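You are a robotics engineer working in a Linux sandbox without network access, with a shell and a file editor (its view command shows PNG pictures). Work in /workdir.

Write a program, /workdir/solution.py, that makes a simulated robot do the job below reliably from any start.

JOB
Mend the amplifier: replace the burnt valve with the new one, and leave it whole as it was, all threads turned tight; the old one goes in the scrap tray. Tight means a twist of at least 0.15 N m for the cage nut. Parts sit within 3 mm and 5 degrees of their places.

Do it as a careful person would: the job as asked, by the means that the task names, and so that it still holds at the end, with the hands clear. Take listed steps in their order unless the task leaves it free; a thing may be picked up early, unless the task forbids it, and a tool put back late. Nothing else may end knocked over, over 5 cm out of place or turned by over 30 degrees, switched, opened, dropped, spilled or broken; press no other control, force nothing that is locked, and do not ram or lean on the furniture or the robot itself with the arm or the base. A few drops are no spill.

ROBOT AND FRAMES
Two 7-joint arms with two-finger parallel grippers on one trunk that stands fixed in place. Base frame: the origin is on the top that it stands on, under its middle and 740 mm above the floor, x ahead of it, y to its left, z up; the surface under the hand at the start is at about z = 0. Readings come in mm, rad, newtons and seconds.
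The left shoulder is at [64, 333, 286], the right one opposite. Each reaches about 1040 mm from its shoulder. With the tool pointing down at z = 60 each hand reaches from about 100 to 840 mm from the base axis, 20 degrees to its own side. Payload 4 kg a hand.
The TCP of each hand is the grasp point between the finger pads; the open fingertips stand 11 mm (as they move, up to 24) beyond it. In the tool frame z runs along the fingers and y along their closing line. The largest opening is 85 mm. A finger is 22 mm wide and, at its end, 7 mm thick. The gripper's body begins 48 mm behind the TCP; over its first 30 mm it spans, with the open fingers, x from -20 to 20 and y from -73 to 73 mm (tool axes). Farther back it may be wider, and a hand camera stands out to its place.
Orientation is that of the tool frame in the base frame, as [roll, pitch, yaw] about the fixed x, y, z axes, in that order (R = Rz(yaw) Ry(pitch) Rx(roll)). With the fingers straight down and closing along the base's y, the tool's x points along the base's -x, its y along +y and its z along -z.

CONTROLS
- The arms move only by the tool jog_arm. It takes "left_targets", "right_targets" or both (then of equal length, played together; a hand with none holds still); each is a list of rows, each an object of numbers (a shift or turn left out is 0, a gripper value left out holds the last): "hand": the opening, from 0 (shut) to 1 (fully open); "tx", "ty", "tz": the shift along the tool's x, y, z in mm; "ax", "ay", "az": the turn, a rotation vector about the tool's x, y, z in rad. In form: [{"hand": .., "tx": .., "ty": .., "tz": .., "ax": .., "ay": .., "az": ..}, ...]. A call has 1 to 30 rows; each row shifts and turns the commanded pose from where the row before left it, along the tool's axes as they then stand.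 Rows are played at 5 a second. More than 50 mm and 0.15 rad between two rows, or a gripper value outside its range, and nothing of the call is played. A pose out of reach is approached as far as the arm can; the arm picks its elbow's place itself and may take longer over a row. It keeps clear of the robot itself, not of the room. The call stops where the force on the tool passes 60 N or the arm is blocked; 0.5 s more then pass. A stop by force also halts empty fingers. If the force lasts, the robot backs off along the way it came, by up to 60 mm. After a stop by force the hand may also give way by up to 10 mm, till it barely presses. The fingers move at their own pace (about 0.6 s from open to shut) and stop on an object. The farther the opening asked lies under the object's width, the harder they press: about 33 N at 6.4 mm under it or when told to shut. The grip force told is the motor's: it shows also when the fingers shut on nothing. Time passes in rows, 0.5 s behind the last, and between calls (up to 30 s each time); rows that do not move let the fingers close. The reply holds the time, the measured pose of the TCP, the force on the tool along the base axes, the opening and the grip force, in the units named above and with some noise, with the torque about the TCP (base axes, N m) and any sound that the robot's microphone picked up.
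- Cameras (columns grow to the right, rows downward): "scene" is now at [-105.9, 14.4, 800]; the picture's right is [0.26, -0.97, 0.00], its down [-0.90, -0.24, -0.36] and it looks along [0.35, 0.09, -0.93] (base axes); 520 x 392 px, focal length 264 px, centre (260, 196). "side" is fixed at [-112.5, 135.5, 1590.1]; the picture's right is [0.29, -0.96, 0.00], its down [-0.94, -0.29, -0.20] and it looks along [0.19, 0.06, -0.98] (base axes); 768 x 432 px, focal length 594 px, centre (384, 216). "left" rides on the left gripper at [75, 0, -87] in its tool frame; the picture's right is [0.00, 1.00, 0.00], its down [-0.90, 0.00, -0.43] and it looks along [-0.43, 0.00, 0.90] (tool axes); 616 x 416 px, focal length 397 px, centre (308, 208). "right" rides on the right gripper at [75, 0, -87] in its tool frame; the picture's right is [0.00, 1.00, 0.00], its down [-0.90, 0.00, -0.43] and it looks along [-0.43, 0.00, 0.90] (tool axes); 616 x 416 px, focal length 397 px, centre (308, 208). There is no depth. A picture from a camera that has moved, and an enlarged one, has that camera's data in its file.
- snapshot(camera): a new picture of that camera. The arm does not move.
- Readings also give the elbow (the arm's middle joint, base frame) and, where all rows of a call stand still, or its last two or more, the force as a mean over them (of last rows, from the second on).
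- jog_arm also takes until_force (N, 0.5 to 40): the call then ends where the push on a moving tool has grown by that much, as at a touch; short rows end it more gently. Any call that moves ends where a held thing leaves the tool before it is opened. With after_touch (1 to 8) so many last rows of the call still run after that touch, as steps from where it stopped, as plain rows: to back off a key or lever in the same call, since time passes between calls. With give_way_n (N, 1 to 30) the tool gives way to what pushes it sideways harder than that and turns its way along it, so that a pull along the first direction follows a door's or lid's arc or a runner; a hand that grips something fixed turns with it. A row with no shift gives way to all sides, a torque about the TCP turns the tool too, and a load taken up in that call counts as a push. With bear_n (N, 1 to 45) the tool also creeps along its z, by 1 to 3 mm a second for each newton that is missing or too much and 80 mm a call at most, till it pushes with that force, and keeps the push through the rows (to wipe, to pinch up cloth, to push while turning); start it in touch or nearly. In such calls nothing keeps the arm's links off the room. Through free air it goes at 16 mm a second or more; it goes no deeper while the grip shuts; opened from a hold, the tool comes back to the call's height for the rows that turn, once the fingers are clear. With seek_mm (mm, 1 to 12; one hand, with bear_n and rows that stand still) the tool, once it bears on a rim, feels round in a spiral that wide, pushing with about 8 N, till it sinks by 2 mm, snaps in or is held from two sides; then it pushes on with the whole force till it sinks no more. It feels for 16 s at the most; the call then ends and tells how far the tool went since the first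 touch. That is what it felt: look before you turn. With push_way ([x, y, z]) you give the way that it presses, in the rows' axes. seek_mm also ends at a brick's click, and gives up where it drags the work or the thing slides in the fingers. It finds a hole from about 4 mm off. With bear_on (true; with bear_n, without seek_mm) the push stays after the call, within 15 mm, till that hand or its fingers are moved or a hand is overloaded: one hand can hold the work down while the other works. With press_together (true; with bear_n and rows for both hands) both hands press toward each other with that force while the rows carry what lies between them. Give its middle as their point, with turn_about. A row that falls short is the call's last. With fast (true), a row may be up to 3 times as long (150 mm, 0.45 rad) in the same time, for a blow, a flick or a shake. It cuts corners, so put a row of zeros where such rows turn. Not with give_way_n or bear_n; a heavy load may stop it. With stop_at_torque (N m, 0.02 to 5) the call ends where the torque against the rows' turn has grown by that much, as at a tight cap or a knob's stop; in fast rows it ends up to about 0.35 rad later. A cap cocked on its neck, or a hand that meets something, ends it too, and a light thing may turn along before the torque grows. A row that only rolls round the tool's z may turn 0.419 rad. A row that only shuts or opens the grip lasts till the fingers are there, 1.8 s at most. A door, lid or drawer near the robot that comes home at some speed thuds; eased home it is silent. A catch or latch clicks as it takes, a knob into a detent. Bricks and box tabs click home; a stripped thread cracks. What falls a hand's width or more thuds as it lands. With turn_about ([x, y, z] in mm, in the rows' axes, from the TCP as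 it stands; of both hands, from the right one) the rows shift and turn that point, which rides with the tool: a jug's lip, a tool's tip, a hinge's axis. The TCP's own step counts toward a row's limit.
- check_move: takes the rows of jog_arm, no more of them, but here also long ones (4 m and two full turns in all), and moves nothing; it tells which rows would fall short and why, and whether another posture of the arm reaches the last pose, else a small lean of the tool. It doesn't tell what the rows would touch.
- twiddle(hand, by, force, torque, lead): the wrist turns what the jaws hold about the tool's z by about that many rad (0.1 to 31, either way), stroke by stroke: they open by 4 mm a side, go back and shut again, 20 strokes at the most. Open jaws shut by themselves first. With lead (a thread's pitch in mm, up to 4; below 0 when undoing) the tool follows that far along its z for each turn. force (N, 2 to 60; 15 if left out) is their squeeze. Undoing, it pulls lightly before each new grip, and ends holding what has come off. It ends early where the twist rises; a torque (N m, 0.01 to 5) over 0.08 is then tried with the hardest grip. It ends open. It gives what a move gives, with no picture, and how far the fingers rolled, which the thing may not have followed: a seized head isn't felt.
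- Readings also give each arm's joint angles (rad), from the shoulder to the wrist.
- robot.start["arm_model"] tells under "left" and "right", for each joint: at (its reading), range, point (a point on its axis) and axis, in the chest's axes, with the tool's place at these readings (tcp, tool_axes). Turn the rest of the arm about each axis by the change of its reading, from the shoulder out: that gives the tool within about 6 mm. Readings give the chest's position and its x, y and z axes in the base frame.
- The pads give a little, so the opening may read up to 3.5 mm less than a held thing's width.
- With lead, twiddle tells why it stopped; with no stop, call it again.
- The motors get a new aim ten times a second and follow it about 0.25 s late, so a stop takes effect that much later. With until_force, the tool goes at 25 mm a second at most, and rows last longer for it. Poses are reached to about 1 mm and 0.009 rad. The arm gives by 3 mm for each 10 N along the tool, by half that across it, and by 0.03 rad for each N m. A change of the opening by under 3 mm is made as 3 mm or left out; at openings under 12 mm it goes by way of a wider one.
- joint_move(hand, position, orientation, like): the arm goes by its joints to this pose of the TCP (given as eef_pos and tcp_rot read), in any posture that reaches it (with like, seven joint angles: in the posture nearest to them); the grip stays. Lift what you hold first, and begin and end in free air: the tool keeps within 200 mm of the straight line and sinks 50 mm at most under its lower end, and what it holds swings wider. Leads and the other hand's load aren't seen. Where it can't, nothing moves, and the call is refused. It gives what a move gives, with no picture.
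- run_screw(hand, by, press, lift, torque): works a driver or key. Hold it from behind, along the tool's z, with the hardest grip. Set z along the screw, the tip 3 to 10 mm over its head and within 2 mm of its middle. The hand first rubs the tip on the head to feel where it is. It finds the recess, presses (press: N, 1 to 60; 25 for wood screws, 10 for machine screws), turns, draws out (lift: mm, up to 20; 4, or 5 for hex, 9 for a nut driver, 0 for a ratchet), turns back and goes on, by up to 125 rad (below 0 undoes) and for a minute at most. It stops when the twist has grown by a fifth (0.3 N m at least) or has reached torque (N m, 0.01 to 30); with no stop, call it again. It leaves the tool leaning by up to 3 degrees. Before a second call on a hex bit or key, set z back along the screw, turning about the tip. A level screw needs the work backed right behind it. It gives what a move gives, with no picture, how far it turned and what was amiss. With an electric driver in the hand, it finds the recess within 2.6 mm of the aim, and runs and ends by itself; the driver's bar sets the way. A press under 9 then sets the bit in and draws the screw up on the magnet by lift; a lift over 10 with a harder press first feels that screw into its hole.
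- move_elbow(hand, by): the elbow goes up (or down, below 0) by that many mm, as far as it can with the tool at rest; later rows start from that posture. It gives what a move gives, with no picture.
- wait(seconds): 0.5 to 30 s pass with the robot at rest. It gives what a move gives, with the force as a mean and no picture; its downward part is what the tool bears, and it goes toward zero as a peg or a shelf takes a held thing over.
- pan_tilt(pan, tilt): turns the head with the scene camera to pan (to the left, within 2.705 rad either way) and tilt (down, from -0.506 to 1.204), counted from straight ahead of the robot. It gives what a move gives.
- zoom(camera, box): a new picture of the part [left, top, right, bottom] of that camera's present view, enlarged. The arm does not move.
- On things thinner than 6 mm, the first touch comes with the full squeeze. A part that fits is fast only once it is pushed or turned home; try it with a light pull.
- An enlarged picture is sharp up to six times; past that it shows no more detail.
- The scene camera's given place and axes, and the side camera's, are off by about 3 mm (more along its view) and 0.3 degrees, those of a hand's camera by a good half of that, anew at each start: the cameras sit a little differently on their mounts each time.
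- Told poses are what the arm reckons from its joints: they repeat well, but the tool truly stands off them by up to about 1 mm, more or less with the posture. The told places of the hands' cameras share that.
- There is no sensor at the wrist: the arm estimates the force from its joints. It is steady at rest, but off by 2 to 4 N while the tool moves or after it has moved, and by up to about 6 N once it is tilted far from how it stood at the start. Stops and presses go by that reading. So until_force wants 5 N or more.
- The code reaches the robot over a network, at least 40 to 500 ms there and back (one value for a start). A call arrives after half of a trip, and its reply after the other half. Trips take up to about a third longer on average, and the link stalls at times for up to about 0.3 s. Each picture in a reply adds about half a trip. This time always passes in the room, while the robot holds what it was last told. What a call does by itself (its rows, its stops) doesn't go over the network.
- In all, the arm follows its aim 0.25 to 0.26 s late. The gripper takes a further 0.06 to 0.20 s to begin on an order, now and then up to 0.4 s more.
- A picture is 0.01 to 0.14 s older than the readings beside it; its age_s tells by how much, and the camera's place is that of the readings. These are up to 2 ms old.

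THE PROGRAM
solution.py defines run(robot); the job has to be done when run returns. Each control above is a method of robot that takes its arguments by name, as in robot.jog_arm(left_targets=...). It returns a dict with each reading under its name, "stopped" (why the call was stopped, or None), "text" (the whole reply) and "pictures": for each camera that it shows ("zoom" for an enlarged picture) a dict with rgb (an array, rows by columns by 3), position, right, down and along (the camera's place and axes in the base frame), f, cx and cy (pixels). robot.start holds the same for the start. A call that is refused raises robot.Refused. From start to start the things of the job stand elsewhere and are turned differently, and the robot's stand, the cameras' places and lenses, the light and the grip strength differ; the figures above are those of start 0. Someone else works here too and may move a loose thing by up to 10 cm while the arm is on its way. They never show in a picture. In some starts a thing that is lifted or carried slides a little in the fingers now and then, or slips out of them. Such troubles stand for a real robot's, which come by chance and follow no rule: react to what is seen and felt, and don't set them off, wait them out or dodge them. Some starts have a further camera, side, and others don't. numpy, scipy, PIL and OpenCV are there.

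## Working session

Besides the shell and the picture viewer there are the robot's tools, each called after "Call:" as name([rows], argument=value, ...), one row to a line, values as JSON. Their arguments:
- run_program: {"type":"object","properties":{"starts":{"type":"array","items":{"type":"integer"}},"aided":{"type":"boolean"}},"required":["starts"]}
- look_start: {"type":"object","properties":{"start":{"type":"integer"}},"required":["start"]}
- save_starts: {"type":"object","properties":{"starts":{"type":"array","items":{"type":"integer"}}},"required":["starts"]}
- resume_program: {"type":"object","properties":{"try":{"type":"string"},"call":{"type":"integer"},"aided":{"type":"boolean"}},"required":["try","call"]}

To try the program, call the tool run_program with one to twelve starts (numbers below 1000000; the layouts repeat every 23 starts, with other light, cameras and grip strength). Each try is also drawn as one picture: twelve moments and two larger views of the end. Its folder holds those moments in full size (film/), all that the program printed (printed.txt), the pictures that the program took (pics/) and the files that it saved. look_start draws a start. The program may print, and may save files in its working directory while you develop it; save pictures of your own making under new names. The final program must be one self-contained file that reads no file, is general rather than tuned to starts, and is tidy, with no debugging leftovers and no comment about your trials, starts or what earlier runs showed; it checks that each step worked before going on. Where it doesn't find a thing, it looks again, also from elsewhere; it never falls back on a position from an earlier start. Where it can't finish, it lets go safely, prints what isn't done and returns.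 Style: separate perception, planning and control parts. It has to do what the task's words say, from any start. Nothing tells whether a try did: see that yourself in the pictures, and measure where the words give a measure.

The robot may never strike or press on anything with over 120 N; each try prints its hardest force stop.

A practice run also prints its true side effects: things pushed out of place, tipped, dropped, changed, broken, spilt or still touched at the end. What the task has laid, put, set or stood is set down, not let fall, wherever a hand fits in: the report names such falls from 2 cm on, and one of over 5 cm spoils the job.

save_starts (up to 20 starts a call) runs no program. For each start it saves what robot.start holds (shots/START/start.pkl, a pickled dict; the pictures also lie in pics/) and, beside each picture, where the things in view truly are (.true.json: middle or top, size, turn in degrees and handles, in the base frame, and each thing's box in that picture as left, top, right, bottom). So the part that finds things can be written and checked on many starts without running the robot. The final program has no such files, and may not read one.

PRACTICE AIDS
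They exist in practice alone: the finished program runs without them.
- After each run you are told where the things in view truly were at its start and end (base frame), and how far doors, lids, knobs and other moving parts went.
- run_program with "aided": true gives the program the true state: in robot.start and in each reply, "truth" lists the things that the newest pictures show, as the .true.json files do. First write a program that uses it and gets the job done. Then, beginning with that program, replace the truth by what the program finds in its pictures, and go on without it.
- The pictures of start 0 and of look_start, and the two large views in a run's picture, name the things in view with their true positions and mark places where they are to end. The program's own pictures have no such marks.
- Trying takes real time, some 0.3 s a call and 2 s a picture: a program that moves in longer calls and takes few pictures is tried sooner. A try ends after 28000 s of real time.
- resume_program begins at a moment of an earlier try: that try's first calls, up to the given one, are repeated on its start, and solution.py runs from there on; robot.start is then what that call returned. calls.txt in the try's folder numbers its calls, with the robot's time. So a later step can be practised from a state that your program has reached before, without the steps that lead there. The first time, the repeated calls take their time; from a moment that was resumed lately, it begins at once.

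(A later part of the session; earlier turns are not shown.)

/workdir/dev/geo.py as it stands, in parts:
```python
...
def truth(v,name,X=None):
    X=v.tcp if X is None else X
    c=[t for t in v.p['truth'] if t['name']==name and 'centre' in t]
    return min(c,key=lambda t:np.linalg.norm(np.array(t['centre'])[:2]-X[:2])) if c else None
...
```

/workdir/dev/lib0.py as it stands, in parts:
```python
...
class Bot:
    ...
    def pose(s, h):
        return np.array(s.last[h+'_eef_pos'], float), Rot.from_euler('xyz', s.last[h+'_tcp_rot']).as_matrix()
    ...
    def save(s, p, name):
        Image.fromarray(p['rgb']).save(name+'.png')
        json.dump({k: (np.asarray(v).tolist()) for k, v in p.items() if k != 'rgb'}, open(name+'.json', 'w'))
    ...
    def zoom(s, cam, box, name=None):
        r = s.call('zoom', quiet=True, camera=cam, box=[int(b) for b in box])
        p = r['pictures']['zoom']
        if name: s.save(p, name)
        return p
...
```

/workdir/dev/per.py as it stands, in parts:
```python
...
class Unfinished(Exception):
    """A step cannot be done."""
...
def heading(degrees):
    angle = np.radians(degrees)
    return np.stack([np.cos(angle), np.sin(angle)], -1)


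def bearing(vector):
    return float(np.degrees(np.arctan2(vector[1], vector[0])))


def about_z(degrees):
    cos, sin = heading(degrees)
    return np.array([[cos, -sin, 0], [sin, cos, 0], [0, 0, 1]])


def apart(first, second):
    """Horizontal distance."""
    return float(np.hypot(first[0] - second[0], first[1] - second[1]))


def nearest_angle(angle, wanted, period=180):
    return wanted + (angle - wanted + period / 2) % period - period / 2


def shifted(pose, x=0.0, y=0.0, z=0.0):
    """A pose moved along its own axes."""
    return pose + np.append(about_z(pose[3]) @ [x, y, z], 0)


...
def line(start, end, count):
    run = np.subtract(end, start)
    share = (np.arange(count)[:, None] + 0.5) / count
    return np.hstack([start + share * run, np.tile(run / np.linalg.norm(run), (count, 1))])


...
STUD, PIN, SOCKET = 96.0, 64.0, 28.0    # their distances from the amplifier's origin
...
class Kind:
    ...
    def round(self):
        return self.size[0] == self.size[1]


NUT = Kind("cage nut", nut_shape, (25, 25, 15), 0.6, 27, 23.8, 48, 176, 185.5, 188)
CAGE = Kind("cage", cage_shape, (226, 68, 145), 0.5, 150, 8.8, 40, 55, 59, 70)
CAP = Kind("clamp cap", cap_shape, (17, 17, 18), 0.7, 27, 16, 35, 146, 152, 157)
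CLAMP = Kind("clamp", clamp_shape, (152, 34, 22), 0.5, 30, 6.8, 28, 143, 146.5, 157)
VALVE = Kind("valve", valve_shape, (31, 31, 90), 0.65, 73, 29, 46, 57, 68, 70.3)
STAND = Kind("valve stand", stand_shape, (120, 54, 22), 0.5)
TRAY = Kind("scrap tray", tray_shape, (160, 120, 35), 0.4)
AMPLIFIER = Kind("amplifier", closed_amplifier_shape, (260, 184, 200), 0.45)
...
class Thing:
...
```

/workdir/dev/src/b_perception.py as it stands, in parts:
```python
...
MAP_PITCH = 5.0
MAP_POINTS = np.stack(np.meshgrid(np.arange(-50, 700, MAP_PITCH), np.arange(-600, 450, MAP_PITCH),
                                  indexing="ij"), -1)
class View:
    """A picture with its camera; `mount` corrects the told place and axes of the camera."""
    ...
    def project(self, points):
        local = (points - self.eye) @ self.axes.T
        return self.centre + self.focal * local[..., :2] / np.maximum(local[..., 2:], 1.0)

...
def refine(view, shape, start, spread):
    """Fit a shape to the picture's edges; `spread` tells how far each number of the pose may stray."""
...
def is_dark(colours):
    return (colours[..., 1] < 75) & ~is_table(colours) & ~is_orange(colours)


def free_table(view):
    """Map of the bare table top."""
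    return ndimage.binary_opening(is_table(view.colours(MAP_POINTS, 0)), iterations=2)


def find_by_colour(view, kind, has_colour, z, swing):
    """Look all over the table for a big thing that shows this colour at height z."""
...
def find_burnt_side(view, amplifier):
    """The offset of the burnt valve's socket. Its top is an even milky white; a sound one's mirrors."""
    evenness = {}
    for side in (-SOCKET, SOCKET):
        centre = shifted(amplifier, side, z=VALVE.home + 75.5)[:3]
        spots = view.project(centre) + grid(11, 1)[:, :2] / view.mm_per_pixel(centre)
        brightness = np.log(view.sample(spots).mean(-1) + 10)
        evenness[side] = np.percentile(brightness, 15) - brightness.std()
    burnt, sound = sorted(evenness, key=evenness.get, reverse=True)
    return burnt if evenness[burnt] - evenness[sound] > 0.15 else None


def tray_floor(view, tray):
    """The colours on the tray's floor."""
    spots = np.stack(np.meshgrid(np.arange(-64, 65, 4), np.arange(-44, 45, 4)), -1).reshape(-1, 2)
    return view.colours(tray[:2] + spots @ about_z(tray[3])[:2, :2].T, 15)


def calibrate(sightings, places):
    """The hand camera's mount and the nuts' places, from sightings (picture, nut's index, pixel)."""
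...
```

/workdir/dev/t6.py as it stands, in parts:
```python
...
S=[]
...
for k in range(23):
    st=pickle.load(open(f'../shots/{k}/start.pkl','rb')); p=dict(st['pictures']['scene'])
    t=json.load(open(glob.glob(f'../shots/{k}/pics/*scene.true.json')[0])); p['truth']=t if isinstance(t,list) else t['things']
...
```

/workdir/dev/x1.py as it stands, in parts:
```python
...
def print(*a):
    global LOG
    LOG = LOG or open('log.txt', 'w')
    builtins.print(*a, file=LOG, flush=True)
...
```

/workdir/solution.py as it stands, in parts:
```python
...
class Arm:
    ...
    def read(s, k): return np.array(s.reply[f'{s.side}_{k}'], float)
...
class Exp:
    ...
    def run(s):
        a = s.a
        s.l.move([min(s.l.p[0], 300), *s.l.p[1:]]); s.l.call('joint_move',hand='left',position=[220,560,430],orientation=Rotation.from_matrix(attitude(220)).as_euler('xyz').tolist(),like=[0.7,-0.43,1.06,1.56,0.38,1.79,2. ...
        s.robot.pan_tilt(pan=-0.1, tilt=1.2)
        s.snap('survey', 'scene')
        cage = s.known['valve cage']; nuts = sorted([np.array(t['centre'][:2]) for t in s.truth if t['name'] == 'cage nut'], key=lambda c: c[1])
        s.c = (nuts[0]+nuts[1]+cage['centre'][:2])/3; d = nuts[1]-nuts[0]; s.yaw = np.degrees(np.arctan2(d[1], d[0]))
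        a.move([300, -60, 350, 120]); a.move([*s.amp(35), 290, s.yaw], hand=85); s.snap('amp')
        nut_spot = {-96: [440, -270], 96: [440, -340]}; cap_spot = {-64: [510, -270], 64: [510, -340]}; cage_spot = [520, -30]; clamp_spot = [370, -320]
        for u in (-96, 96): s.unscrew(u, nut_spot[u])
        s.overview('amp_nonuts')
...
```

```bash
cd /workdir/dev; head -c 600 layouts.json; echo; cat > t9.py <<'E'
from t6 import *
L=np.array([64,333])
for k,v in enumerate(S[12:]):
    c=truth(v,'valve cage'); A=np.r_[c['centre'][:2],0,c['yaw']+180]; nv=truth(v,'new valve'); tr=[t for t in v.p['truth'] if t['name']=='scrap tray'][0]
    o=[]
    for u in (0,35,64,96):
        p=shifted(A,u); d=L-p[:2]; hi=bearing(d)-42 if np.linalg.norm(d)<210 else 175
        y=A[3] if u<40 else min(A[3],hi)
        o.append((round(hi),round(apart(p[:2]+75*heading(y),L))))
    print(k,A[[0,1,3]],o,nv['centre'][:2],tr.get('top',tr.get('centre'))[:2],tr['yaw'])
E
python3 t9.py
```

```text
[{"c": [143.0, 107.0], "yaw": 92.0, "tray": [30.0, -151.0], "tyaw": -95.0, "valve": [175.0, -76.0], "vyaw": -180.0}, {"c": [197.0, 170.0], "yaw": 87.0, "tray": [56.0, -156.0], "tyaw": -108.0, "valve": [244.0, -89.0], "vyaw": -171.0}, {"c": [186.0, 162.0], "yaw": 83.0, "tray": [137.0, -133.0], "tyaw": -67.0, "valve": [313.0, -66.0], "vyaw": 156.0}, {"c": [176.0, 158.0], "yaw": 89.0, "tray": [154.0, -98.0], "tyaw": -108.0, "valve": [317.0, -95.0], "vyaw": -150.0}, {"c": [193.0, 139.0], "yaw": 94.0, "tray": [40.0, -165.0], "tyaw": -66.0, "valve": [208.0, -51.0], "vyaw": -142.0}, {"c": [207.0, 158
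0 [143. 107.  92.] [(175, 169), (70, 138), (73, 133), (78, 107)] [175.0, -76.0] [30.0, -151.0] -95.0
1 [197. 170.  87.] [(175, 163), (94, 149), (102, 142), (112, 142)] [244.0, -89.0] [56.0, -156.0] -108.0
2 [186. 162.  83.] [(175, 163), (91, 149), (98, 143), (108, 143)] [313.0, -66.0] [137.0, -133.0] -67.0
3 [176. 158.  89.] [(81, 151), (87, 131), (94, 120), (103, 115)] [317.0, -95.0] [154.0, -98.0] -108.0
4 [193. 139.  94.] [(175, 172), (87, 148), (92, 134), (99, 119)] [208.0, -51.0] [40.0, -165.0] -66.0
5 [207. 158.  78.] [(175, 188), (95, 179), (102, 176), (112, 179)] [260.0, -56.0] [72.0, -178.0] -101.0
6 [196. 118. 112.] [(175, 179), (175, 145), (83, 143), (85, 114)] [271.0, -79.0] [64.0, -166.0] -59.0
7 [138.  75.  88.] [(175, 198), (175, 167), (69, 161), (74, 134)] [208.0, -220.0] [30.0, -180.0] -93.0
8 [139. 121.  82.] [(175, 162), (72, 137), (77, 125), (85, 108)] [249.0, -175.0] [75.0, -175.0] -98.0
9 [157. 135.  89.] [(175, 155), (78, 129), (83, 119), (91, 100)] [338.0, -61.0] [53.0, -153.0] -82.0
10 [176. 131.  82.] [(175, 177), (83, 158), (89, 146), (98, 140)] [280.0, -125.0] [135.0, -132.0] -104.0
11 [146. 138.  88.] [(175, 147), (75, 121), (81, 112), (89, 91)] [266.0, -85.0] [66.0, -156.0] -108.0
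12 [155.  68.  95.] [(175, 208), (175, 175), (175, 149), (74, 142)] [189.0, -135.0] [49.0, -179.0] -101.0
13 [168.  91.  86.] [(175, 200), (175, 173), (79, 161), (85, 137)] [212.0, -121.0] [57.0, -162.0] -75.0
14 [154. 143.  89.] [(175, 147), (78, 122), (84, 112), (92, 95)] [344.0, -45.0] [183.0, -127.0] -96.0
15 [161.  78.  90.] [(175, 204), (175, 174), (175, 151), (79, 140)] [265.0, -171.0] [53.0, -171.0] -89.0
16 [127.  79.  97.] [(175, 187), (175, 153), (64, 151), (66, 122)] [337.0, -5.0] [39.0, -174.0] -68.0
17 [167. 114.  84.] [(175, 182), (175, 159), (83, 143), (90, 130)] [263.0, -95.0] [87.0, -180.0] -93.0
18 [152. 117.  88.] [(175, 168), (74, 140), (79, 131), (85, 108)] [260.0, -88.0] [75.0, -159.0] -78.0
19 [162. 102.  66.] [(175, 207), (175, 193), (175, 186), (92, 183)] [246.0, -141.0] [31.0, -180.0] -84.0
20 [134. 114.  90.] [(175, 160), (69, 130), (72, 125), (78, 99)] [377.0, -50.0] [74.0, -174.0] -94.0
21 [151. 107. 107.] [(175, 167), (70, 133), (71, 133), (72, 104)] [179.0, -135.0] [61.0, -152.0] -91.0
22 [173. 120.  73.] [(175, 193), (175, 178), (88, 170), (97, 167)] [285.0, -131.0] [90.0, -175.0] -87.0
```

```bash
cd /workdir/dev/src; sed -i 's/evenness\[sound\] > 0.15/evenness[sound] > 0.1/' b_perception.py; cat > c_planning.py <<'E'
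# ======================================================================================================
# Planning
# ======================================================================================================

RIGHT_SHOULDER = np.array([64.0, -333.0, 286.0])
LEFT_SHOULDER = np.array([64.0, 333.0, 286.0])
WRIST = 310.0               # from the TCP back to the wrist joint
CRUISE = 250.0              # at this height the fingertips pass over everything
SHELF_X, SHELF_Z = 340.0, 315.0     # farther out than this, the TCP stays that low: a shelf hangs there
STROKE = 3.2                # rad that the hand turns a nut with one grip

Box = namedtuple("Box", "pose size")


def attitude(yaw, tilt=0.0, roll=0.0):
    """Tool axes: fingers down, the camera toward `yaw`, the fingers then tipped that way by `tilt`."""
    pointing = Rotation.from_euler("ZY", [yaw, -tilt], degrees=True).as_matrix()
    return pointing @ np.diag([1.0, -1.0, -1.0]) @ about_z(roll)


def within_reach(tcp, angles):
    wrist = tcp - WRIST * attitude(*angles)[:, 2]
    return 254 < np.linalg.norm(wrist - RIGHT_SHOULDER) < 700


def greatest_yaw(place):
    """How far the camera may swing round a place before it nears the left shoulder."""
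    return bearing(LEFT_SHOULDER[:2] - place[:2]) - 42 if apart(LEFT_SHOULDER, place) < 210 else 175.0


def stroke_range(place):
    return greatest_yaw(place) - np.degrees(STROKE), greatest_yaw(place)


def home_pose(amplifier, kind, offset):
    return shifted(amplifier, offset, z=kind.home)


def working_yaw(kind, home, tilt=0.0):
    """The hand's yaw at a part's place in the amplifier. A tilted hand turns its camera off the studs."""
    if tilt:
        return home[3] - 35
    return min(home[3], greatest_yaw(home)) if kind in (NUT, CAP) else home[3]


def obstacles(amplifier, things):
    fixed = [Box(np.zeros(4), (110, 110, 800)),
             Box(shifted(amplifier, y=-43), (260, 184, 55)),
             Box(shifted(amplifier, y=-97), (228, 66, 122)),
             Box(amplifier, (226, 68, 200))]
    return fixed + [Box(thing.pose, thing.kind.size) for thing in things]


def distance_to(box, points):
    """From points to a box that stands on the table."""
    local = (points - [*box.pose[:2], 0]) @ about_z(box.pose[3])
    limits = [box.size[0] / 2, box.size[1] / 2, box.pose[2] + box.size[2]]
    return np.linalg.norm(np.maximum(np.abs(local) - limits, 0), axis=-1)


def clearance(tcp, angles, opening, boxes):
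    """The least gap between the hand, taken as a set of balls, and the boxes."""
    fingers = [(0, side * y, z, radius) for side in (-1, 1)
               for y, z, radius in ((opening / 2 + 2, 14, 11), (opening / 2 + 8, -12, 14), (48, -55, 22))]
    body = [(0, 0, -z, 47) for z in np.arange(110, WRIST + 1, 40)] + [(72, 0, -105, 32)]
    balls = np.array(fingers + body)
    centres = tcp + balls[:, :3] @ attitude(*angles).T
    return min((distance_to(box, centres) - balls[:, 3]).min() for box in boxes)


def grasp_angles(thing, boxes):
    """Yaw and tilt for picking a loose thing up: in reach, clear of its neighbours, upright if possible."""
    kind, tcp = thing.kind, thing.pose[:3] + [0, 0, thing.kind.grip]
    if kind.round:
        yaws = np.arange(0, 166, 15)
    else:
        yaws = [yaw for yaw in thing.pose[3] % 180 + np.array([-180, 0, 180]) if -40 < yaw < 200]
    tilts = (0, -6, -12, -18, -24) if kind is VALVE else (0,)
    options = [(yaw, tilt) for yaw in yaws for tilt in tilts if within_reach(tcp, (yaw, tilt))]
    if not options:
        raise Unfinished(f"the {kind.name} is out of reach")
    return max(options, key=lambda angles: min(clearance(tcp, angles, kind.opening, boxes), 15)
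               - 0.03 * abs(angles[0] - 90) - 0.5 * abs(angles[1]))


def parking_pose(kind, free, boxes):
    """A place on the bare table, handy for the right arm, with room for the part and for the hand."""
    wish = (480, -50) if kind is CAGE else (400, -290)
    length, width, height = kind.size
    room = MAP_PITCH * ndimage.distance_transform_edt(np.pad(free, 1))[1:-1, 1:-1]
    room = ndimage.minimum_filter1d(room, 1 + int((length - width) / MAP_PITCH), axis=1) - width / 2
    lack = np.maximum(45 - room, 0)
    for box in boxes:
        spine = [np.insert(MAP_POINTS + [0, y], 2, 0, axis=-1) for y in np.linspace(-0.5, 0.5, 7) * (length - width)]
        gap = distance_to(box, np.array(spine)).min(0) - width / 2
        lack += np.maximum((90 if max(height, box.size[2]) > 60 else 50) - gap, 0)
        room = np.minimum(room, gap)
    reach = np.linalg.norm(MAP_POINTS - RIGHT_SHOULDER[:2], axis=-1)
    usable = (room > 18) & (reach > 270) & (reach < 600) & (MAP_POINTS[..., 0] <= 525)
    if not usable.any():
        raise Unfinished(f"there is no room on the table for the {kind.name}")
    cost = np.where(usable, np.linalg.norm(MAP_POINTS - wish, axis=-1) + 8 * lack, np.inf)
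    return np.array([*MAP_POINTS[np.unravel_index(cost.argmin(), cost.shape)], 0, 90])


def route(start, goal, height):
    """Positions from start to goal by way of a height, which is given up under the shelf."""
    def raised(point):
        return [*point[:2], height if point[0] <= SHELF_X else min(height, SHELF_Z)]

    points = [raised(start), raised(goal), list(goal)]
    outer = max(start, goal, key=lambda point: point[0])
    if height > SHELF_Z and outer[0] > SHELF_X:
        points.insert(1, [SHELF_X, outer[1], height])
    return points


def tray_path(tray, yaw):
    """Waypoints that bring a held valve over the tray, and nearly lay it down there."""
    way = heading(yaw)
    return [[*(tray[:2] - 70 * way), 240, yaw, 25, 0],
            [*(tray[:2] - 45 * way), 200, yaw, 55, 15],
            [*(tray[:2] - 20 * way), 95, yaw, 55, 15],
            [*(tray[:2] - 20 * way), 42, yaw, 55, 15]]


def tray_yaws(tray, boxes):
    """The directions from which the hand can lay the valve in the tray, the best first."""
    merit = {}
    for yaw in range(100, 226, 5):
        last = np.array(tray_path(tray, yaw)[-1])
        gap = clearance(last[:3] + [0, 0, 6], last[3:], VALVE.opening, boxes)
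        if within_reach(last[:3], last[3:]) and gap > -5:
            merit[yaw] = min(gap, 30) - 0.2 * abs(yaw - 160)
    return sorted(merit, key=merit.get, reverse=True)


def probing_offsets(pitch):
    """Where to try for a hole: twice at its reckoned place, then on two rings round that."""
    rings = [pitch * heading(np.arange(0, 360, 60)), 2 * pitch * heading(np.arange(0, 360, 30))]
    return np.vstack([np.zeros((2, 2))] + rings)


E
cat > d_arm.py <<'E'
# ======================================================================================================
# Control: the arm
# ======================================================================================================

FULL_OPENING = 85.0
GIVE = 0.3      # mm per N along the tool


class Arm:
    """One arm. A waypoint is (x, y, z), then optionally yaw, tilt and roll as in `attitude`.

    The robot's rows are steps from the commanded pose, so that pose is tracked here as the aim.
    """

    def __init__(self, robot, side):
        self.robot, self.side, self.reply = robot, side, robot.start
        self.sounds = []
        self.held_width = None
        self.angles = np.array([50.0, 0.0, 0.0])
        self.reset_aim()

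    def reading(self, name):
        return np.array(self.reply[f"{self.side}_{name}"], float)

    @property
    def position(self):
        return self.reading("eef_pos")

    @property
    def axes(self):
        return Rotation.from_euler("xyz", self.reading("tcp_rot")).as_matrix()

    @property
    def yaw(self):
        return nearest_angle(bearing(self.axes[:, 0]), self.angles[0], 360)

    @property
    def push(self):
        """The upward force on the tool."""
        return self.reading("ft_force")[2]

    @property
    def width(self):
        return float(self.reading("gripper_width"))

    def reset_aim(self):
        self.aim, self.aim_axes = self.position, self.axes
        if not self.angles[2]:
            self.angles[0] = self.yaw

    def call(self, control, **arguments):
        self.reply = getattr(self.robot, control)(**arguments)
        self.sounds += [line for line in self.reply["text"].splitlines() if line.startswith("heard")]
        return self.reply["stopped"]

    def heard(self, sound):
        return any(sound in line for line in self.sounds)

    def jog(self, rows, **options):
        """Play rows. Returns whether the touch or twist asked for in the options ended them."""
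        stopped = self.call("jog_arm", **{f"{self.side}_targets": rows}, **options)
        fell_short = "out of reach" in self.reply["text"]
        as_asked = bool(stopped) and "asked" in stopped
        if as_asked and "until_force" in options:
            self.aim[2] = self.position[2]
        elif stopped or fell_short:
            self.reset_aim()
        if stopped and not as_asked:
            self.call("wait", seconds=0.6)
        if self.held_width and self.width < self.held_width / 2:
            self.held_width = None
            raise Dropped
        if fell_short or (stopped and not as_asked):
            raise Unfinished(f"the {self.side} arm did not get through: {stopped or 'out of reach'}")
        return as_asked

    def rows(self, waypoints, step):
        """The rows along straight lines through the waypoints, and the aim and angles where they end."""
        rows, aim, aim_axes, angles = [], self.aim, self.aim_axes, self.angles
        for waypoint in waypoints:
            start, run = aim, waypoint[:3] - aim
            swing = np.append(waypoint[3:], angles[len(waypoint) - 3:]) - angles
            leftover = Rotation.from_matrix(attitude(*angles).T @ aim_axes).as_rotvec()
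            turning = np.abs(swing).sum() + np.degrees(np.linalg.norm(leftover))
            count = int(max(1, np.ceil(np.linalg.norm(run) / step), np.ceil(turning / 8)))
            for share in np.arange(1, count + 1) / count:
                axes = attitude(*(angles + share * swing)) @ Rotation.from_rotvec((1 - share) * leftover).as_matrix()
                shift = np.round(aim_axes.T @ (start + share * run - aim), 1)
                turn = np.round(Rotation.from_matrix(aim_axes.T @ axes).as_rotvec(), 3)
                rows.append(dict(zip(("tx", "ty", "tz", "ax", "ay", "az"), [*shift.tolist(), *turn.tolist()])))
                aim, aim_axes = aim + aim_axes @ shift, aim_axes @ Rotation.from_rotvec(turn).as_matrix()
            angles = angles + swing
        return rows, (aim, aim_axes, angles)

    def can_follow(self, waypoints):
        rows, _ = self.rows(waypoints, 48)
        reply = self.robot.check_move(**{f"{self.side}_targets": rows[:30]})
        return not reply.get(f"{self.side} hand would fall short")

    def move(self, *waypoints, step=45.0, opening=None):
        """Go through the waypoints and come to rest."""
        rows, end = self.rows(waypoints, step)
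        if opening is not None:
            rows[0]["hand"] = opening / FULL_OPENING
        rows += [{"tz": 0.0}] * 2
        self.aim, self.aim_axes, self.angles = end
        for first in range(0, len(rows), 30):
            self.jog(rows[first:first + 30])

    def rise(self, by, step=45.0):
        self.move(self.aim + [0, 0, by], step=step)

    def feel(self, z, force=6.0, step=3.0):
        """Go up or down until the TCP is at height z or meets something. Returns whether it met something."""
        rows, end = self.rows([self.aim + [0, 0, z - self.position[2]]], step)
        self.aim, self.aim_axes, self.angles = end
        return any(self.jog(rows[first:first + 30], until_force=force) for first in range(0, len(rows), 30))

    def travel(self, goal, angles, height=CRUISE, opening=None):
        """From free air to a goal, by way of a height at which nothing is in the way."""
        self.aim = self.position
        if apart(self.aim, goal) < 15 and abs(angles[0] - self.angles[0]) < 20:
            height = max(self.aim[2], goal[2])
        up, *across = route(self.aim, goal, max(height, goal[2]))
        angles = np.append(angles, np.zeros(3 - len(angles)))
        self.move(up, *[[*point, *angles] for point in across], opening=opening)

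    def settle(self, goal, yaw=None):
        """Go to a place close by, correcting by the readings."""
        for _ in range(3):
            miss, turn = goal - self.position, 0.0 if yaw is None else yaw - self.yaw
            if np.hypot(*miss[:2]) < 0.35 and abs(miss[2]) < 1 and abs(turn) < 0.15:
                return
            self.move([*(self.aim + miss), self.angles[0] + turn], step=20)

    def grip(self, opening):
        if opening:
            self.held_width = None
        self.jog([{"hand": opening / FULL_OPENING}])

    def stroke(self, way, opening, sink=0.0, **options):
        """Roll the hand by one stroke, clockwise from above if `way` is 1, with the fingers at an opening."""
        sinks = np.diff(np.round(np.linspace(0, sink, 9), 1))
        rows = [{"az": way * STROKE / 8, "tz": float(part)} for part in sinks]
        self.aim = self.aim + sink * self.aim_axes[:, 2]
        self.aim_axes = self.aim_axes @ about_z(np.degrees(way * STROKE))
        self.angles[0] -= np.degrees(way * STROKE) / 2
        twisted = self.jog([{"hand": opening / FULL_OPENING}] + rows, **options)
        self.angles[0] -= 0 if twisted else np.degrees(way * STROKE) / 2
        return twisted

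    def tighten(self, torque):
        """Turn what is between the fingers a little further. Returns whether the torque was reached."""
        stopped = self.call("twiddle", hand=self.side, by=3, lead=1, torque=torque)
        self.reset_aim()
        return bool(stopped) and "torque asked" in stopped

    def unload(self):
        for _ in range(4):
            if self.push > 4:
                self.rise(0.9 * GIVE * self.push, step=2)

    def raise_elbow(self):
        self.call("move_elbow", hand=self.side, by=300)


E
cat > e_job.py <<'E'
# ======================================================================================================
# Control: the job
# ======================================================================================================

LEFT_REST = ([220, 560, 430], 220, [0.7, -0.43, 1.06, 1.56, 0.38, 1.79, 2.84])   # place, yaw and posture
LOOKOUTS = (([300, -60, 430], -0.1), ([270, -300, 400], 0.15), ([290, 30, 430], -0.35))   # hand and head
NUT_TORQUE = 0.25
PRESS_LIMIT = 48.0


class Job:
    def __init__(self, robot):
        self.robot = robot
        self.arm = Arm(robot, "right")
        self.mount = np.zeros(6)
        self.amplifier = self.free = self.tray = self.new_valve = self.socket = None
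        self.loose = []         # things on the table
        self.parking = {}       # (kind, offset in the amplifier) -> the thing taken from there
        self.held = self.offset = self.twist = None

    def steps(self):
        steps = [("find the amplifier, the new valve and the tray", self.prepare)]
        order = [(NUT, -STUD), (NUT, STUD), (CAGE, 0), (CAP, -PIN), (CAP, PIN), (CLAMP, 0)]
        steps += [(f"take off a {kind.name}", self.take_off, kind, offset) for kind, offset in order]
        steps += [("put the burnt valve in the scrap tray", self.scrap_burnt_valve),
                  ("plug in the new valve", self.plug_in_new_valve)]
        steps += [(f"put back a {kind.name}", self.put_back, kind, offset) for kind, offset in order[::-1]]
        return steps

    # ---- Looking ----

    def look(self):
        return View(self.robot.snapshot(camera="right")["pictures"]["right"], self.mount)

    def look_from_head(self, lookout):
        place, pan = lookout
        self.arm.travel(place, [120], height=place[2])
        self.robot.pan_tilt(pan=pan, tilt=1.2)
        return View(self.robot.snapshot(camera="scene")["pictures"]["scene"])

    def look_over_amplifier(self):
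        self.arm.travel(shifted(self.amplifier, 35, z=290)[:3], self.amplifier[3:], opening=FULL_OPENING)
        return self.look()

    def boxes(self, but=None):
        return obstacles(self.amplifier, [thing for thing in self.loose if thing is not but])

    def prepare(self):
        left = Arm(self.robot, "left")
        for arm in (left, self.arm):
            arm.move([min(arm.aim[0], 300), *arm.aim[1:]])
        place, yaw, posture = LEFT_REST
        left.call("joint_move", hand="left", position=place, like=posture,
                  orientation=Rotation.from_matrix(attitude(yaw)).as_euler("xyz").tolist())
        for lookout in LOOKOUTS:
            if self.survey(self.look_from_head(lookout)) and self.measure_amplifier():
                break
        else:
            raise Unfinished("the amplifier, the valve stand or the tray was not found")
        self.find(self.new_valve, radius=45)
        for kind, offset in ((CAGE, 0), (CLAMP, 0), (NUT, -STUD), (NUT, STUD), (CAP, -PIN), (CAP, PIN)):
            self.parking[kind, offset] = Thing(kind, parking_pose(kind, self.free, self.boxes()))
            self.loose.append(self.parking[kind, offset])

    def survey(self, view):
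        amplifier = find_by_colour(view, AMPLIFIER, is_dark, 130, 180)
        tray = find_by_colour(view, TRAY, is_orange, 20, 90)
        stand = find_by_colour(view, STAND, is_wood, 22, 90)
        if amplifier is None or tray is None or stand is None:
            return False
        self.amplifier, self.free = amplifier, free_table(view)
        self.tray, self.new_valve = Thing(TRAY, tray), Thing(VALVE, stand + [0, 0, 10, 0])
        self.loose = [self.tray, Thing(STAND, stand), self.new_valve]
        return True

    def measure_amplifier(self):
        """Look at both nuts from several sides. That fixes the amplifier's pose and the camera's mount."""
        fit = locate(self.look_over_amplifier(), AMPLIFIER.shape, self.amplifier, 25, 5)
        if fit.support < AMPLIFIER.support:
            return False
        sightings, places = [], [home_pose(fit.pose, NUT, offset) for offset in (STUD, -STUD)]
        for index, place in enumerate(places):
            low, high = stroke_range(place)
            for z, yaw in ((265, working_yaw(NUT, place)), (245, high), (218, low)):
                self.arm.travel([*place[:2], z], [yaw], opening=FULL_OPENING if z > 230 else 55)
                view = self.look()
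                nut = locate(view, nut_shape, place, 8)
                if nut.support < 0.45:
                    return False
                bore = refine(view, bore_shape, nut.pose, [3, 3, 0, 0]).pose
                sightings.append((view.picture, index, view.project(bore[:3] + [0, 0, 15])))
        self.mount, (first, second) = calibrate(sightings, [place[:2] for place in places])
        self.amplifier = np.array([*(first + second) / 2, 0, bearing(first - second)])
        return abs(apart(first, second) - 2 * STUD) < 1.5

    def amplifier_moved(self, view):
        """Check the amplifier's pose in a picture, and correct it if it is clearly another."""
        fit = locate(view, chassis_shape, self.amplifier, 8, 2)
        if fit.support < 0.38:
            fit = locate(view, chassis_shape, self.amplifier, 120, 25)
        moved = fit.support > 0.5 and (apart(fit.pose, self.amplifier) > 2.5
                                       or abs(fit.pose[3] - self.amplifier[3]) > 1.2)
        if moved:
            self.amplifier = fit.pose
        return moved

    def hover(self, kind, offset, z, height=CRUISE, opening=None):
        """Bring the TCP to height z over a part's place. Returns that place and the picture from there."""
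        for _ in range(4):
            home, tilt = home_pose(self.amplifier, kind, offset), self.arm.angles[1] if self.held else 0
            self.arm.travel([*home[:2], z], [working_yaw(kind, home, tilt), tilt], height, opening)
            view = self.look()
            if not self.amplifier_moved(view):
                return home, view
        raise Unfinished("the amplifier does not stay in place")

    def search_views(self, thing, radius):
        """Pictures in which a thing may be, each with the radius to search, from close by to far."""
        kind, (x, y, z, _) = thing.kind, thing.pose
        yaw = 90 if kind.round else nearest_angle(thing.pose[3], 90)
        self.arm.travel([x, y, z + kind.grip + 90], [yaw], opening=FULL_OPENING)
        view = self.look()
        yield view, radius
        yield view, 130
        for yaw in (90, 20, 160):
            self.arm.travel([*([x, y] + 55 * heading(yaw)), 300], [yaw])
            yield self.look(), 150
        for lookout in LOOKOUTS:
            view = self.look_from_head(lookout)
            corners = view.project(np.array([[x + dx, y + dy, 0] for dx in (-220, 220) for dy in (-220, 220)]))
            box = np.clip([corners.min(0), corners.max(0)], 0, view.size).astype(int).ravel().tolist()
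            yield View(self.robot.zoom(camera="scene", box=box)["pictures"]["zoom"]), 200

    def find(self, thing, radius=12):
        kind = thing.kind
        twins = [other.pose for other in self.loose if other.kind is kind and other is not thing]
        for view, reach in self.search_views(thing, radius):
            swing = 0 if kind.round else 6 if reach == radius else 90
            fit = locate(view, kind.shape, thing.pose, reach, swing, twins)
            if fit.support >= kind.support:
                thing.pose = fit.pose
                return
        raise Unfinished(f"the {kind.name} was not found")

    # ---- Holding ----

    def held_pose(self):
        return np.append(self.arm.position + self.arm.axes @ self.offset, self.arm.yaw + self.twist)

    def note_hold(self, pose):
        self.offset = self.arm.axes.T @ (pose[:3] - self.arm.position)
        self.twist = nearest_angle(pose[3] - self.arm.yaw, 0)

    def watch_hold(self, view):
        """See how far the held part has slid down in the fingers."""
        kind = self.held.kind
        fit = locate_height(view, kind.shape, self.held_pose(), 12, 4)
        if fit.support >= 0.8 * kind.support:
            self.note_hold(fit.pose)

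    def tcp_height(self, foot):
        """The TCP's height at which the held part's foot is at this one."""
        return foot + self.arm.position[2] - self.held_pose()[2]

    def bring(self, pose):
        """Move the held part to a pose close by."""
        now = self.held_pose()
        turn = None if self.held.kind.round else self.arm.yaw + nearest_angle(pose[3] - now[3], 0)
        self.arm.settle(self.arm.position + pose[:3] - now[:3], turn)

    def take_hold(self, thing):
        """Shut the fingers. Returns whether the thing is between them."""
        self.arm.grip(0)
        if abs(self.arm.width - thing.kind.width) > 2.5:
            self.arm.grip(thing.kind.opening)
            return False
        self.held, self.arm.held_width = thing, self.arm.width
        self.note_hold(thing.pose)
        return True

    def let_go(self, opening):
        self.arm.unload()
        self.held = None
        self.arm.grip(opening)

    def descend_on(self, thing, yaw):
        """Lower the open hand round a thing. Returns whether it got there freely."""
        goal = thing.pose[:3] + [0, 0, thing.kind.grip]
        self.arm.settle(goal + [0, 0, 30], yaw)
        if self.arm.feel(goal[2], force=8, step=5) and self.arm.feel(goal[2], force=8):
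            return False
        self.arm.settle(goal, yaw)
        return True

    def seen_in_place(self, thing, radius):
        kind = thing.kind
        fit = locate(self.look(), kind.shape, thing.pose, radius, 0 if kind.round else 3)
        if fit.support >= 0.85 * kind.support:
            thing.pose = fit.pose
            return True
        return False

    def pick_up(self, thing):
        kind = thing.kind
        for _ in range(5):
            self.find(thing)
            angles = grasp_angles(thing, self.boxes(but=thing))
            self.arm.travel(thing.pose[:3] + [0, 0, kind.grip + 35], angles, opening=kind.opening)
            if (self.seen_in_place(thing, 12)
                    and self.descend_on(thing, None if kind.round else nearest_angle(thing.pose[3], angles[0]))
                    and self.seen_in_place(thing, 3) and self.take_hold(thing)):
                if self.seen_in_place(thing, 3):
                    self.note_hold(thing.pose)
                    self.loose.remove(thing)
                    self.arm.rise(30, step=10)
                    return
                self.let_go(kind.opening)
            self.arm.rise(60, step=20)
        raise Unfinished(f"the {kind.name} could not be picked up")

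    def carrying_height(self):
        return max(CRUISE, self.tcp_height(212))

    def set_down(self, thing, spot):
        """Stand the held thing on the table, at the spot or at another one if something is there."""
        kind, taken = thing.kind, []
        for _ in range(4):
            self.arm.travel(spot[:3] + [0, 0, kind.grip + 30], [spot[3], self.arm.angles[1]], self.carrying_height())
            self.watch_hold(self.look())
            touched = self.arm.feel(self.tcp_height(-8))
            if touched and self.held_pose()[2] > 4:
                touched = self.arm.feel(self.tcp_height(-8))
                self.watch_hold(self.look())
            if touched and self.held_pose()[2] < 8:
                thing.pose = self.held_pose() * [1, 1, 0, 1]
                self.let_go(kind.opening)
                self.loose.append(thing)
                self.arm.rise(40, step=15)
                return
            self.arm.rise(30, step=10)
            taken.append(Box(spot, kind.size))
            spot = parking_pose(kind, self.free, self.boxes() + taken)
        raise Unfinished(f"the {kind.name} could not be set down")

    def deliver(self, thing, put_down):
        """Do `put_down` with the thing in the hand, picking it up first, and again if it slips out."""
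        for _ in range(4):
            try:
                if not self.held:
                    self.pick_up(thing)
                if put_down():
                    return
                self.set_down(thing, parking_pose(thing.kind, self.free, self.boxes()))
            except Dropped:
                thing.pose = self.held_pose() * [1, 1, 0, 1]
                self.held = None
                self.loose += [thing] * (thing not in self.loose)
        raise Unfinished(f"the {thing.kind.name} could not be put in its place")

    # ---- Taking apart ----

    def grasp_in_place(self, thing, offset, yaw=None):
        kind = thing.kind
        for _ in range(3):
            thing.pose, _ = self.hover(kind, offset, kind.home + kind.grip + 40, opening=kind.opening)
            if yaw is not None:
                self.arm.move([*self.arm.aim, yaw])
            if self.descend_on(thing, None if kind.round else thing.pose[3]) and self.take_hold(thing):
                return
            self.arm.rise(40, step=15)
        raise Unfinished(f"the {kind.name} could not be gripped")

    def pull_out(self, thing, offset):
        """Draw a part straight up off its seat, slowly while that holds it back."""
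        for _ in range(3):
            self.grasp_in_place(thing, offset)
            start = self.arm.position[2]
            try:
                while self.arm.position[2] < start + 8 or self.arm.push < -8:
                    if self.arm.push < -PRESS_LIMIT or self.arm.aim[2] > start + 40:
                        self.arm.rise(GIVE * self.arm.push, step=2)
                        self.let_go(thing.kind.opening)
                        raise Unfinished(f"the {thing.kind.name} does not come off")
                    self.arm.rise(2.5)
                self.arm.rise(25, step=10)
                return
            except Dropped:
                self.held = None
        raise Unfinished(f"the {thing.kind.name} slips out of the fingers")

    def unscrew(self, nut, offset):
        self.grasp_in_place(nut, offset, stroke_range(home_pose(self.amplifier, NUT, offset))[0])
        self.held = self.arm.held_width = None
        for turns in (13, 2, 2, 4, 6):
            for count in range(turns):
                self.arm.stroke(-1, 21 if count else 15, sink=-0.5 if turns == 13 else 0)
                if count < turns - 1:
                    self.arm.stroke(1, 34)
            height = self.arm.position[2]
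            nut.pose[2] = height - NUT.grip
            if self.take_hold(nut) and not self.arm.feel(height + 14, force=7, step=2):
                return
            self.arm.settle([*nut.pose[:2], height])
            self.let_go(34)
            self.arm.stroke(1, 34)
        raise Unfinished("the cage nut does not come off")

    def take_off(self, kind, offset):
        thing = self.parking[kind, offset]
        spot = thing.pose
        self.loose.remove(thing)
        (self.unscrew if kind is NUT else self.pull_out)(thing, offset)
        self.deliver(thing, lambda: self.set_down(thing, spot) or True)
        if not self.seen_in_place(thing, 6):
            self.find(thing)
        if kind is NUT:
            self.arm.rise(150)
            self.arm.raise_elbow()

    def scrap_burnt_valve(self):
        self.socket = find_burnt_side(self.look_over_amplifier(), self.amplifier)
        for offset in (-SOCKET, SOCKET):
            if self.socket is None:
                self.socket = find_burnt_side(self.hover(VALVE, offset, 260)[1], self.amplifier)
        if self.socket is None:
            raise Unfinished("neither valve looks burnt")
        valve = Thing(VALVE, None)
        self.pull_out(valve, self.socket)
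        self.deliver(valve, self.lay_in_tray)

    def tray_seen(self, radius, swing):
        fit = locate(self.look(), TRAY.shape, self.tray.pose, radius, swing)
        if fit.support >= TRAY.support:
            self.tray.pose = fit.pose
        return fit.support >= TRAY.support

    def go_over_tray(self):
        """Go to where the camera sees the tray, and return a path into it that the arm can follow."""
        for lookout in LOOKOUTS:
            yaws = tray_yaws(self.tray.pose, self.boxes(but=self.tray)) or [160]
            first = tray_path(self.tray.pose, yaws[0])[0]
            self.arm.travel([*first[:2], 290], [min(yaws[0], 140)])
            self.arm.move(first)
            if self.tray_seen(20, 8) or self.tray_seen(120, 45):
                for yaw in tray_yaws(self.tray.pose, self.boxes(but=self.tray)):
                    if self.arm.can_follow(tray_path(self.tray.pose, yaw)):
                        return tray_path(self.tray.pose, yaw)
                raise Unfinished("the scrap tray is out of reach")
            self.arm.move([*first[:2], 290, 140, 0, 0])
            found = find_by_colour(self.look_from_head(lookout), TRAY, is_orange, 20, 90)
            self.tray.pose = self.tray.pose if found is None else found
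        raise Unfinished("the scrap tray was not found")

    def lay_in_tray(self):
        for _ in range(4):
            above, tipped, near, down = self.go_over_tray()
            planned = self.tray.pose
            self.arm.move(above, tipped, near)
            landed = self.arm.feel(down[2])
            if landed and self.arm.position[2] > 62:
                landed = self.arm.feel(down[2])
            if landed and self.arm.position[2] < 68 and self.tray_seen(10, 4) and apart(planned, self.tray.pose) < 15:
                self.let_go(VALVE.opening)
                self.arm.move(self.arm.aim - 30 * self.arm.aim_axes[:, 2] + [0, 0, 40], step=20)
            else:
                self.arm.rise(40, step=20)
            self.arm.move(tipped, above)
            inside = not self.held and is_dark(tray_floor(self.look(), self.tray.pose)).mean() > 0.06
            self.arm.move([*above[:2], 290, 140, 0, 0])
            if inside:
                return True
            if not self.held:
                raise Unfinished("the burnt valve is not seen in the scrap tray")
        raise Unfinished("the burnt valve could not be laid in the scrap tray")

    # ---- Putting together ----

    def enter(self, offset):
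        """Lower the held part onto its studs, pins or socket, feeling for them. Returns whether it is on."""
        kind = self.held.kind
        clear = {CAGE: 200, VALVE: 145}.get(kind, kind.rim + 25)
        home, view = self.hover(kind, offset, self.tcp_height(clear), self.carrying_height())
        self.watch_hold(view)
        if kind is VALVE:
            socket = locate(view, socket_shape, home, 3)
            home = socket.pose if socket.support > 0.6 else home
        self.bring(np.array([*home[:2], clear, home[3]]))
        self.arm.feel(self.tcp_height(kind.rim + 8), force=8, step=5)
        self.arm.sounds.clear()
        for shift in probing_offsets(1.3 if kind is VALVE else 1.7):
            self.bring(np.array([*(home[:2] + shift), max(kind.rim, self.held_pose()[2]) + 5, home[3]]))
            touched = self.arm.feel(self.tcp_height(kind.home - 4), step=2)
            self.watch_hold(self.look())
            if touched and self.held_pose()[2] < kind.entered:
                return True
            self.arm.rise(max(kind.rim - self.held_pose()[2], 0) + 1, step=5)
        self.arm.rise(15, step=5)
        return False

    def press(self):
        """Push down until something snaps in or the force is as high as it should get."""
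        for _ in range(40):
            if self.arm.heard("snap") or self.arm.push > PRESS_LIMIT:
                break
            self.arm.rise(-1.5)
        return self.arm.heard("snap")

    def insert(self, offset):
        """Put the held part in its place and let go. Returns False, still holding it, if it won't go on."""
        kind = self.held.kind
        if not self.enter(offset):
            return False
        snapped = kind in (VALVE, CAP) and self.press()
        self.let_go(min(kind.opening, 42))
        self.arm.rise(35, step=15)
        if kind in (VALVE, CAP) and not snapped:
            self.push_home(kind, offset)
        return True

    def push_home(self, kind, offset):
        """Press on the top of a part that has not snapped in, with the shut fingertips."""
        home = home_pose(self.amplifier, kind, offset)
        seated = kind.home + kind.size[2] + 24
        self.arm.move([*home[:2], seated + 20, self.arm.angles[0], 0, 0])
        self.arm.grip(0)
        self.arm.settle([*home[:2], seated + 15])
        self.arm.feel(seated - 4, step=2)
        done = self.press() or abs(self.arm.position[2] - seated) < 1.5
        self.arm.rise(35, step=5)
        if not done:
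            raise Unfinished(f"the {kind.name} does not snap in")

    def height_in_place(self, kind, offset):
        """How far above its home a part is seen to be; None if it is not seen there."""
        home = home_pose(self.amplifier, kind, offset)
        fit = locate_height(self.look(), kind.shape, home, 3, 12)
        return fit.pose[2] - kind.home if fit.support >= 0.7 * kind.support else None

    def check_home(self, kind, offset):
        for _ in range(2):
            height = self.height_in_place(kind, offset)
            if height is not None and abs(height) < 2:
                return
            self.hover(kind, offset, kind.home + kind.grip + 70, opening=FULL_OPENING)
        raise Unfinished(f"the {kind.name} is not seen in its place")

    def plug_in_new_valve(self):
        self.deliver(self.new_valve, lambda: self.insert(self.socket))
        self.check_home(VALVE, self.socket)

    def screw_down(self, offset):
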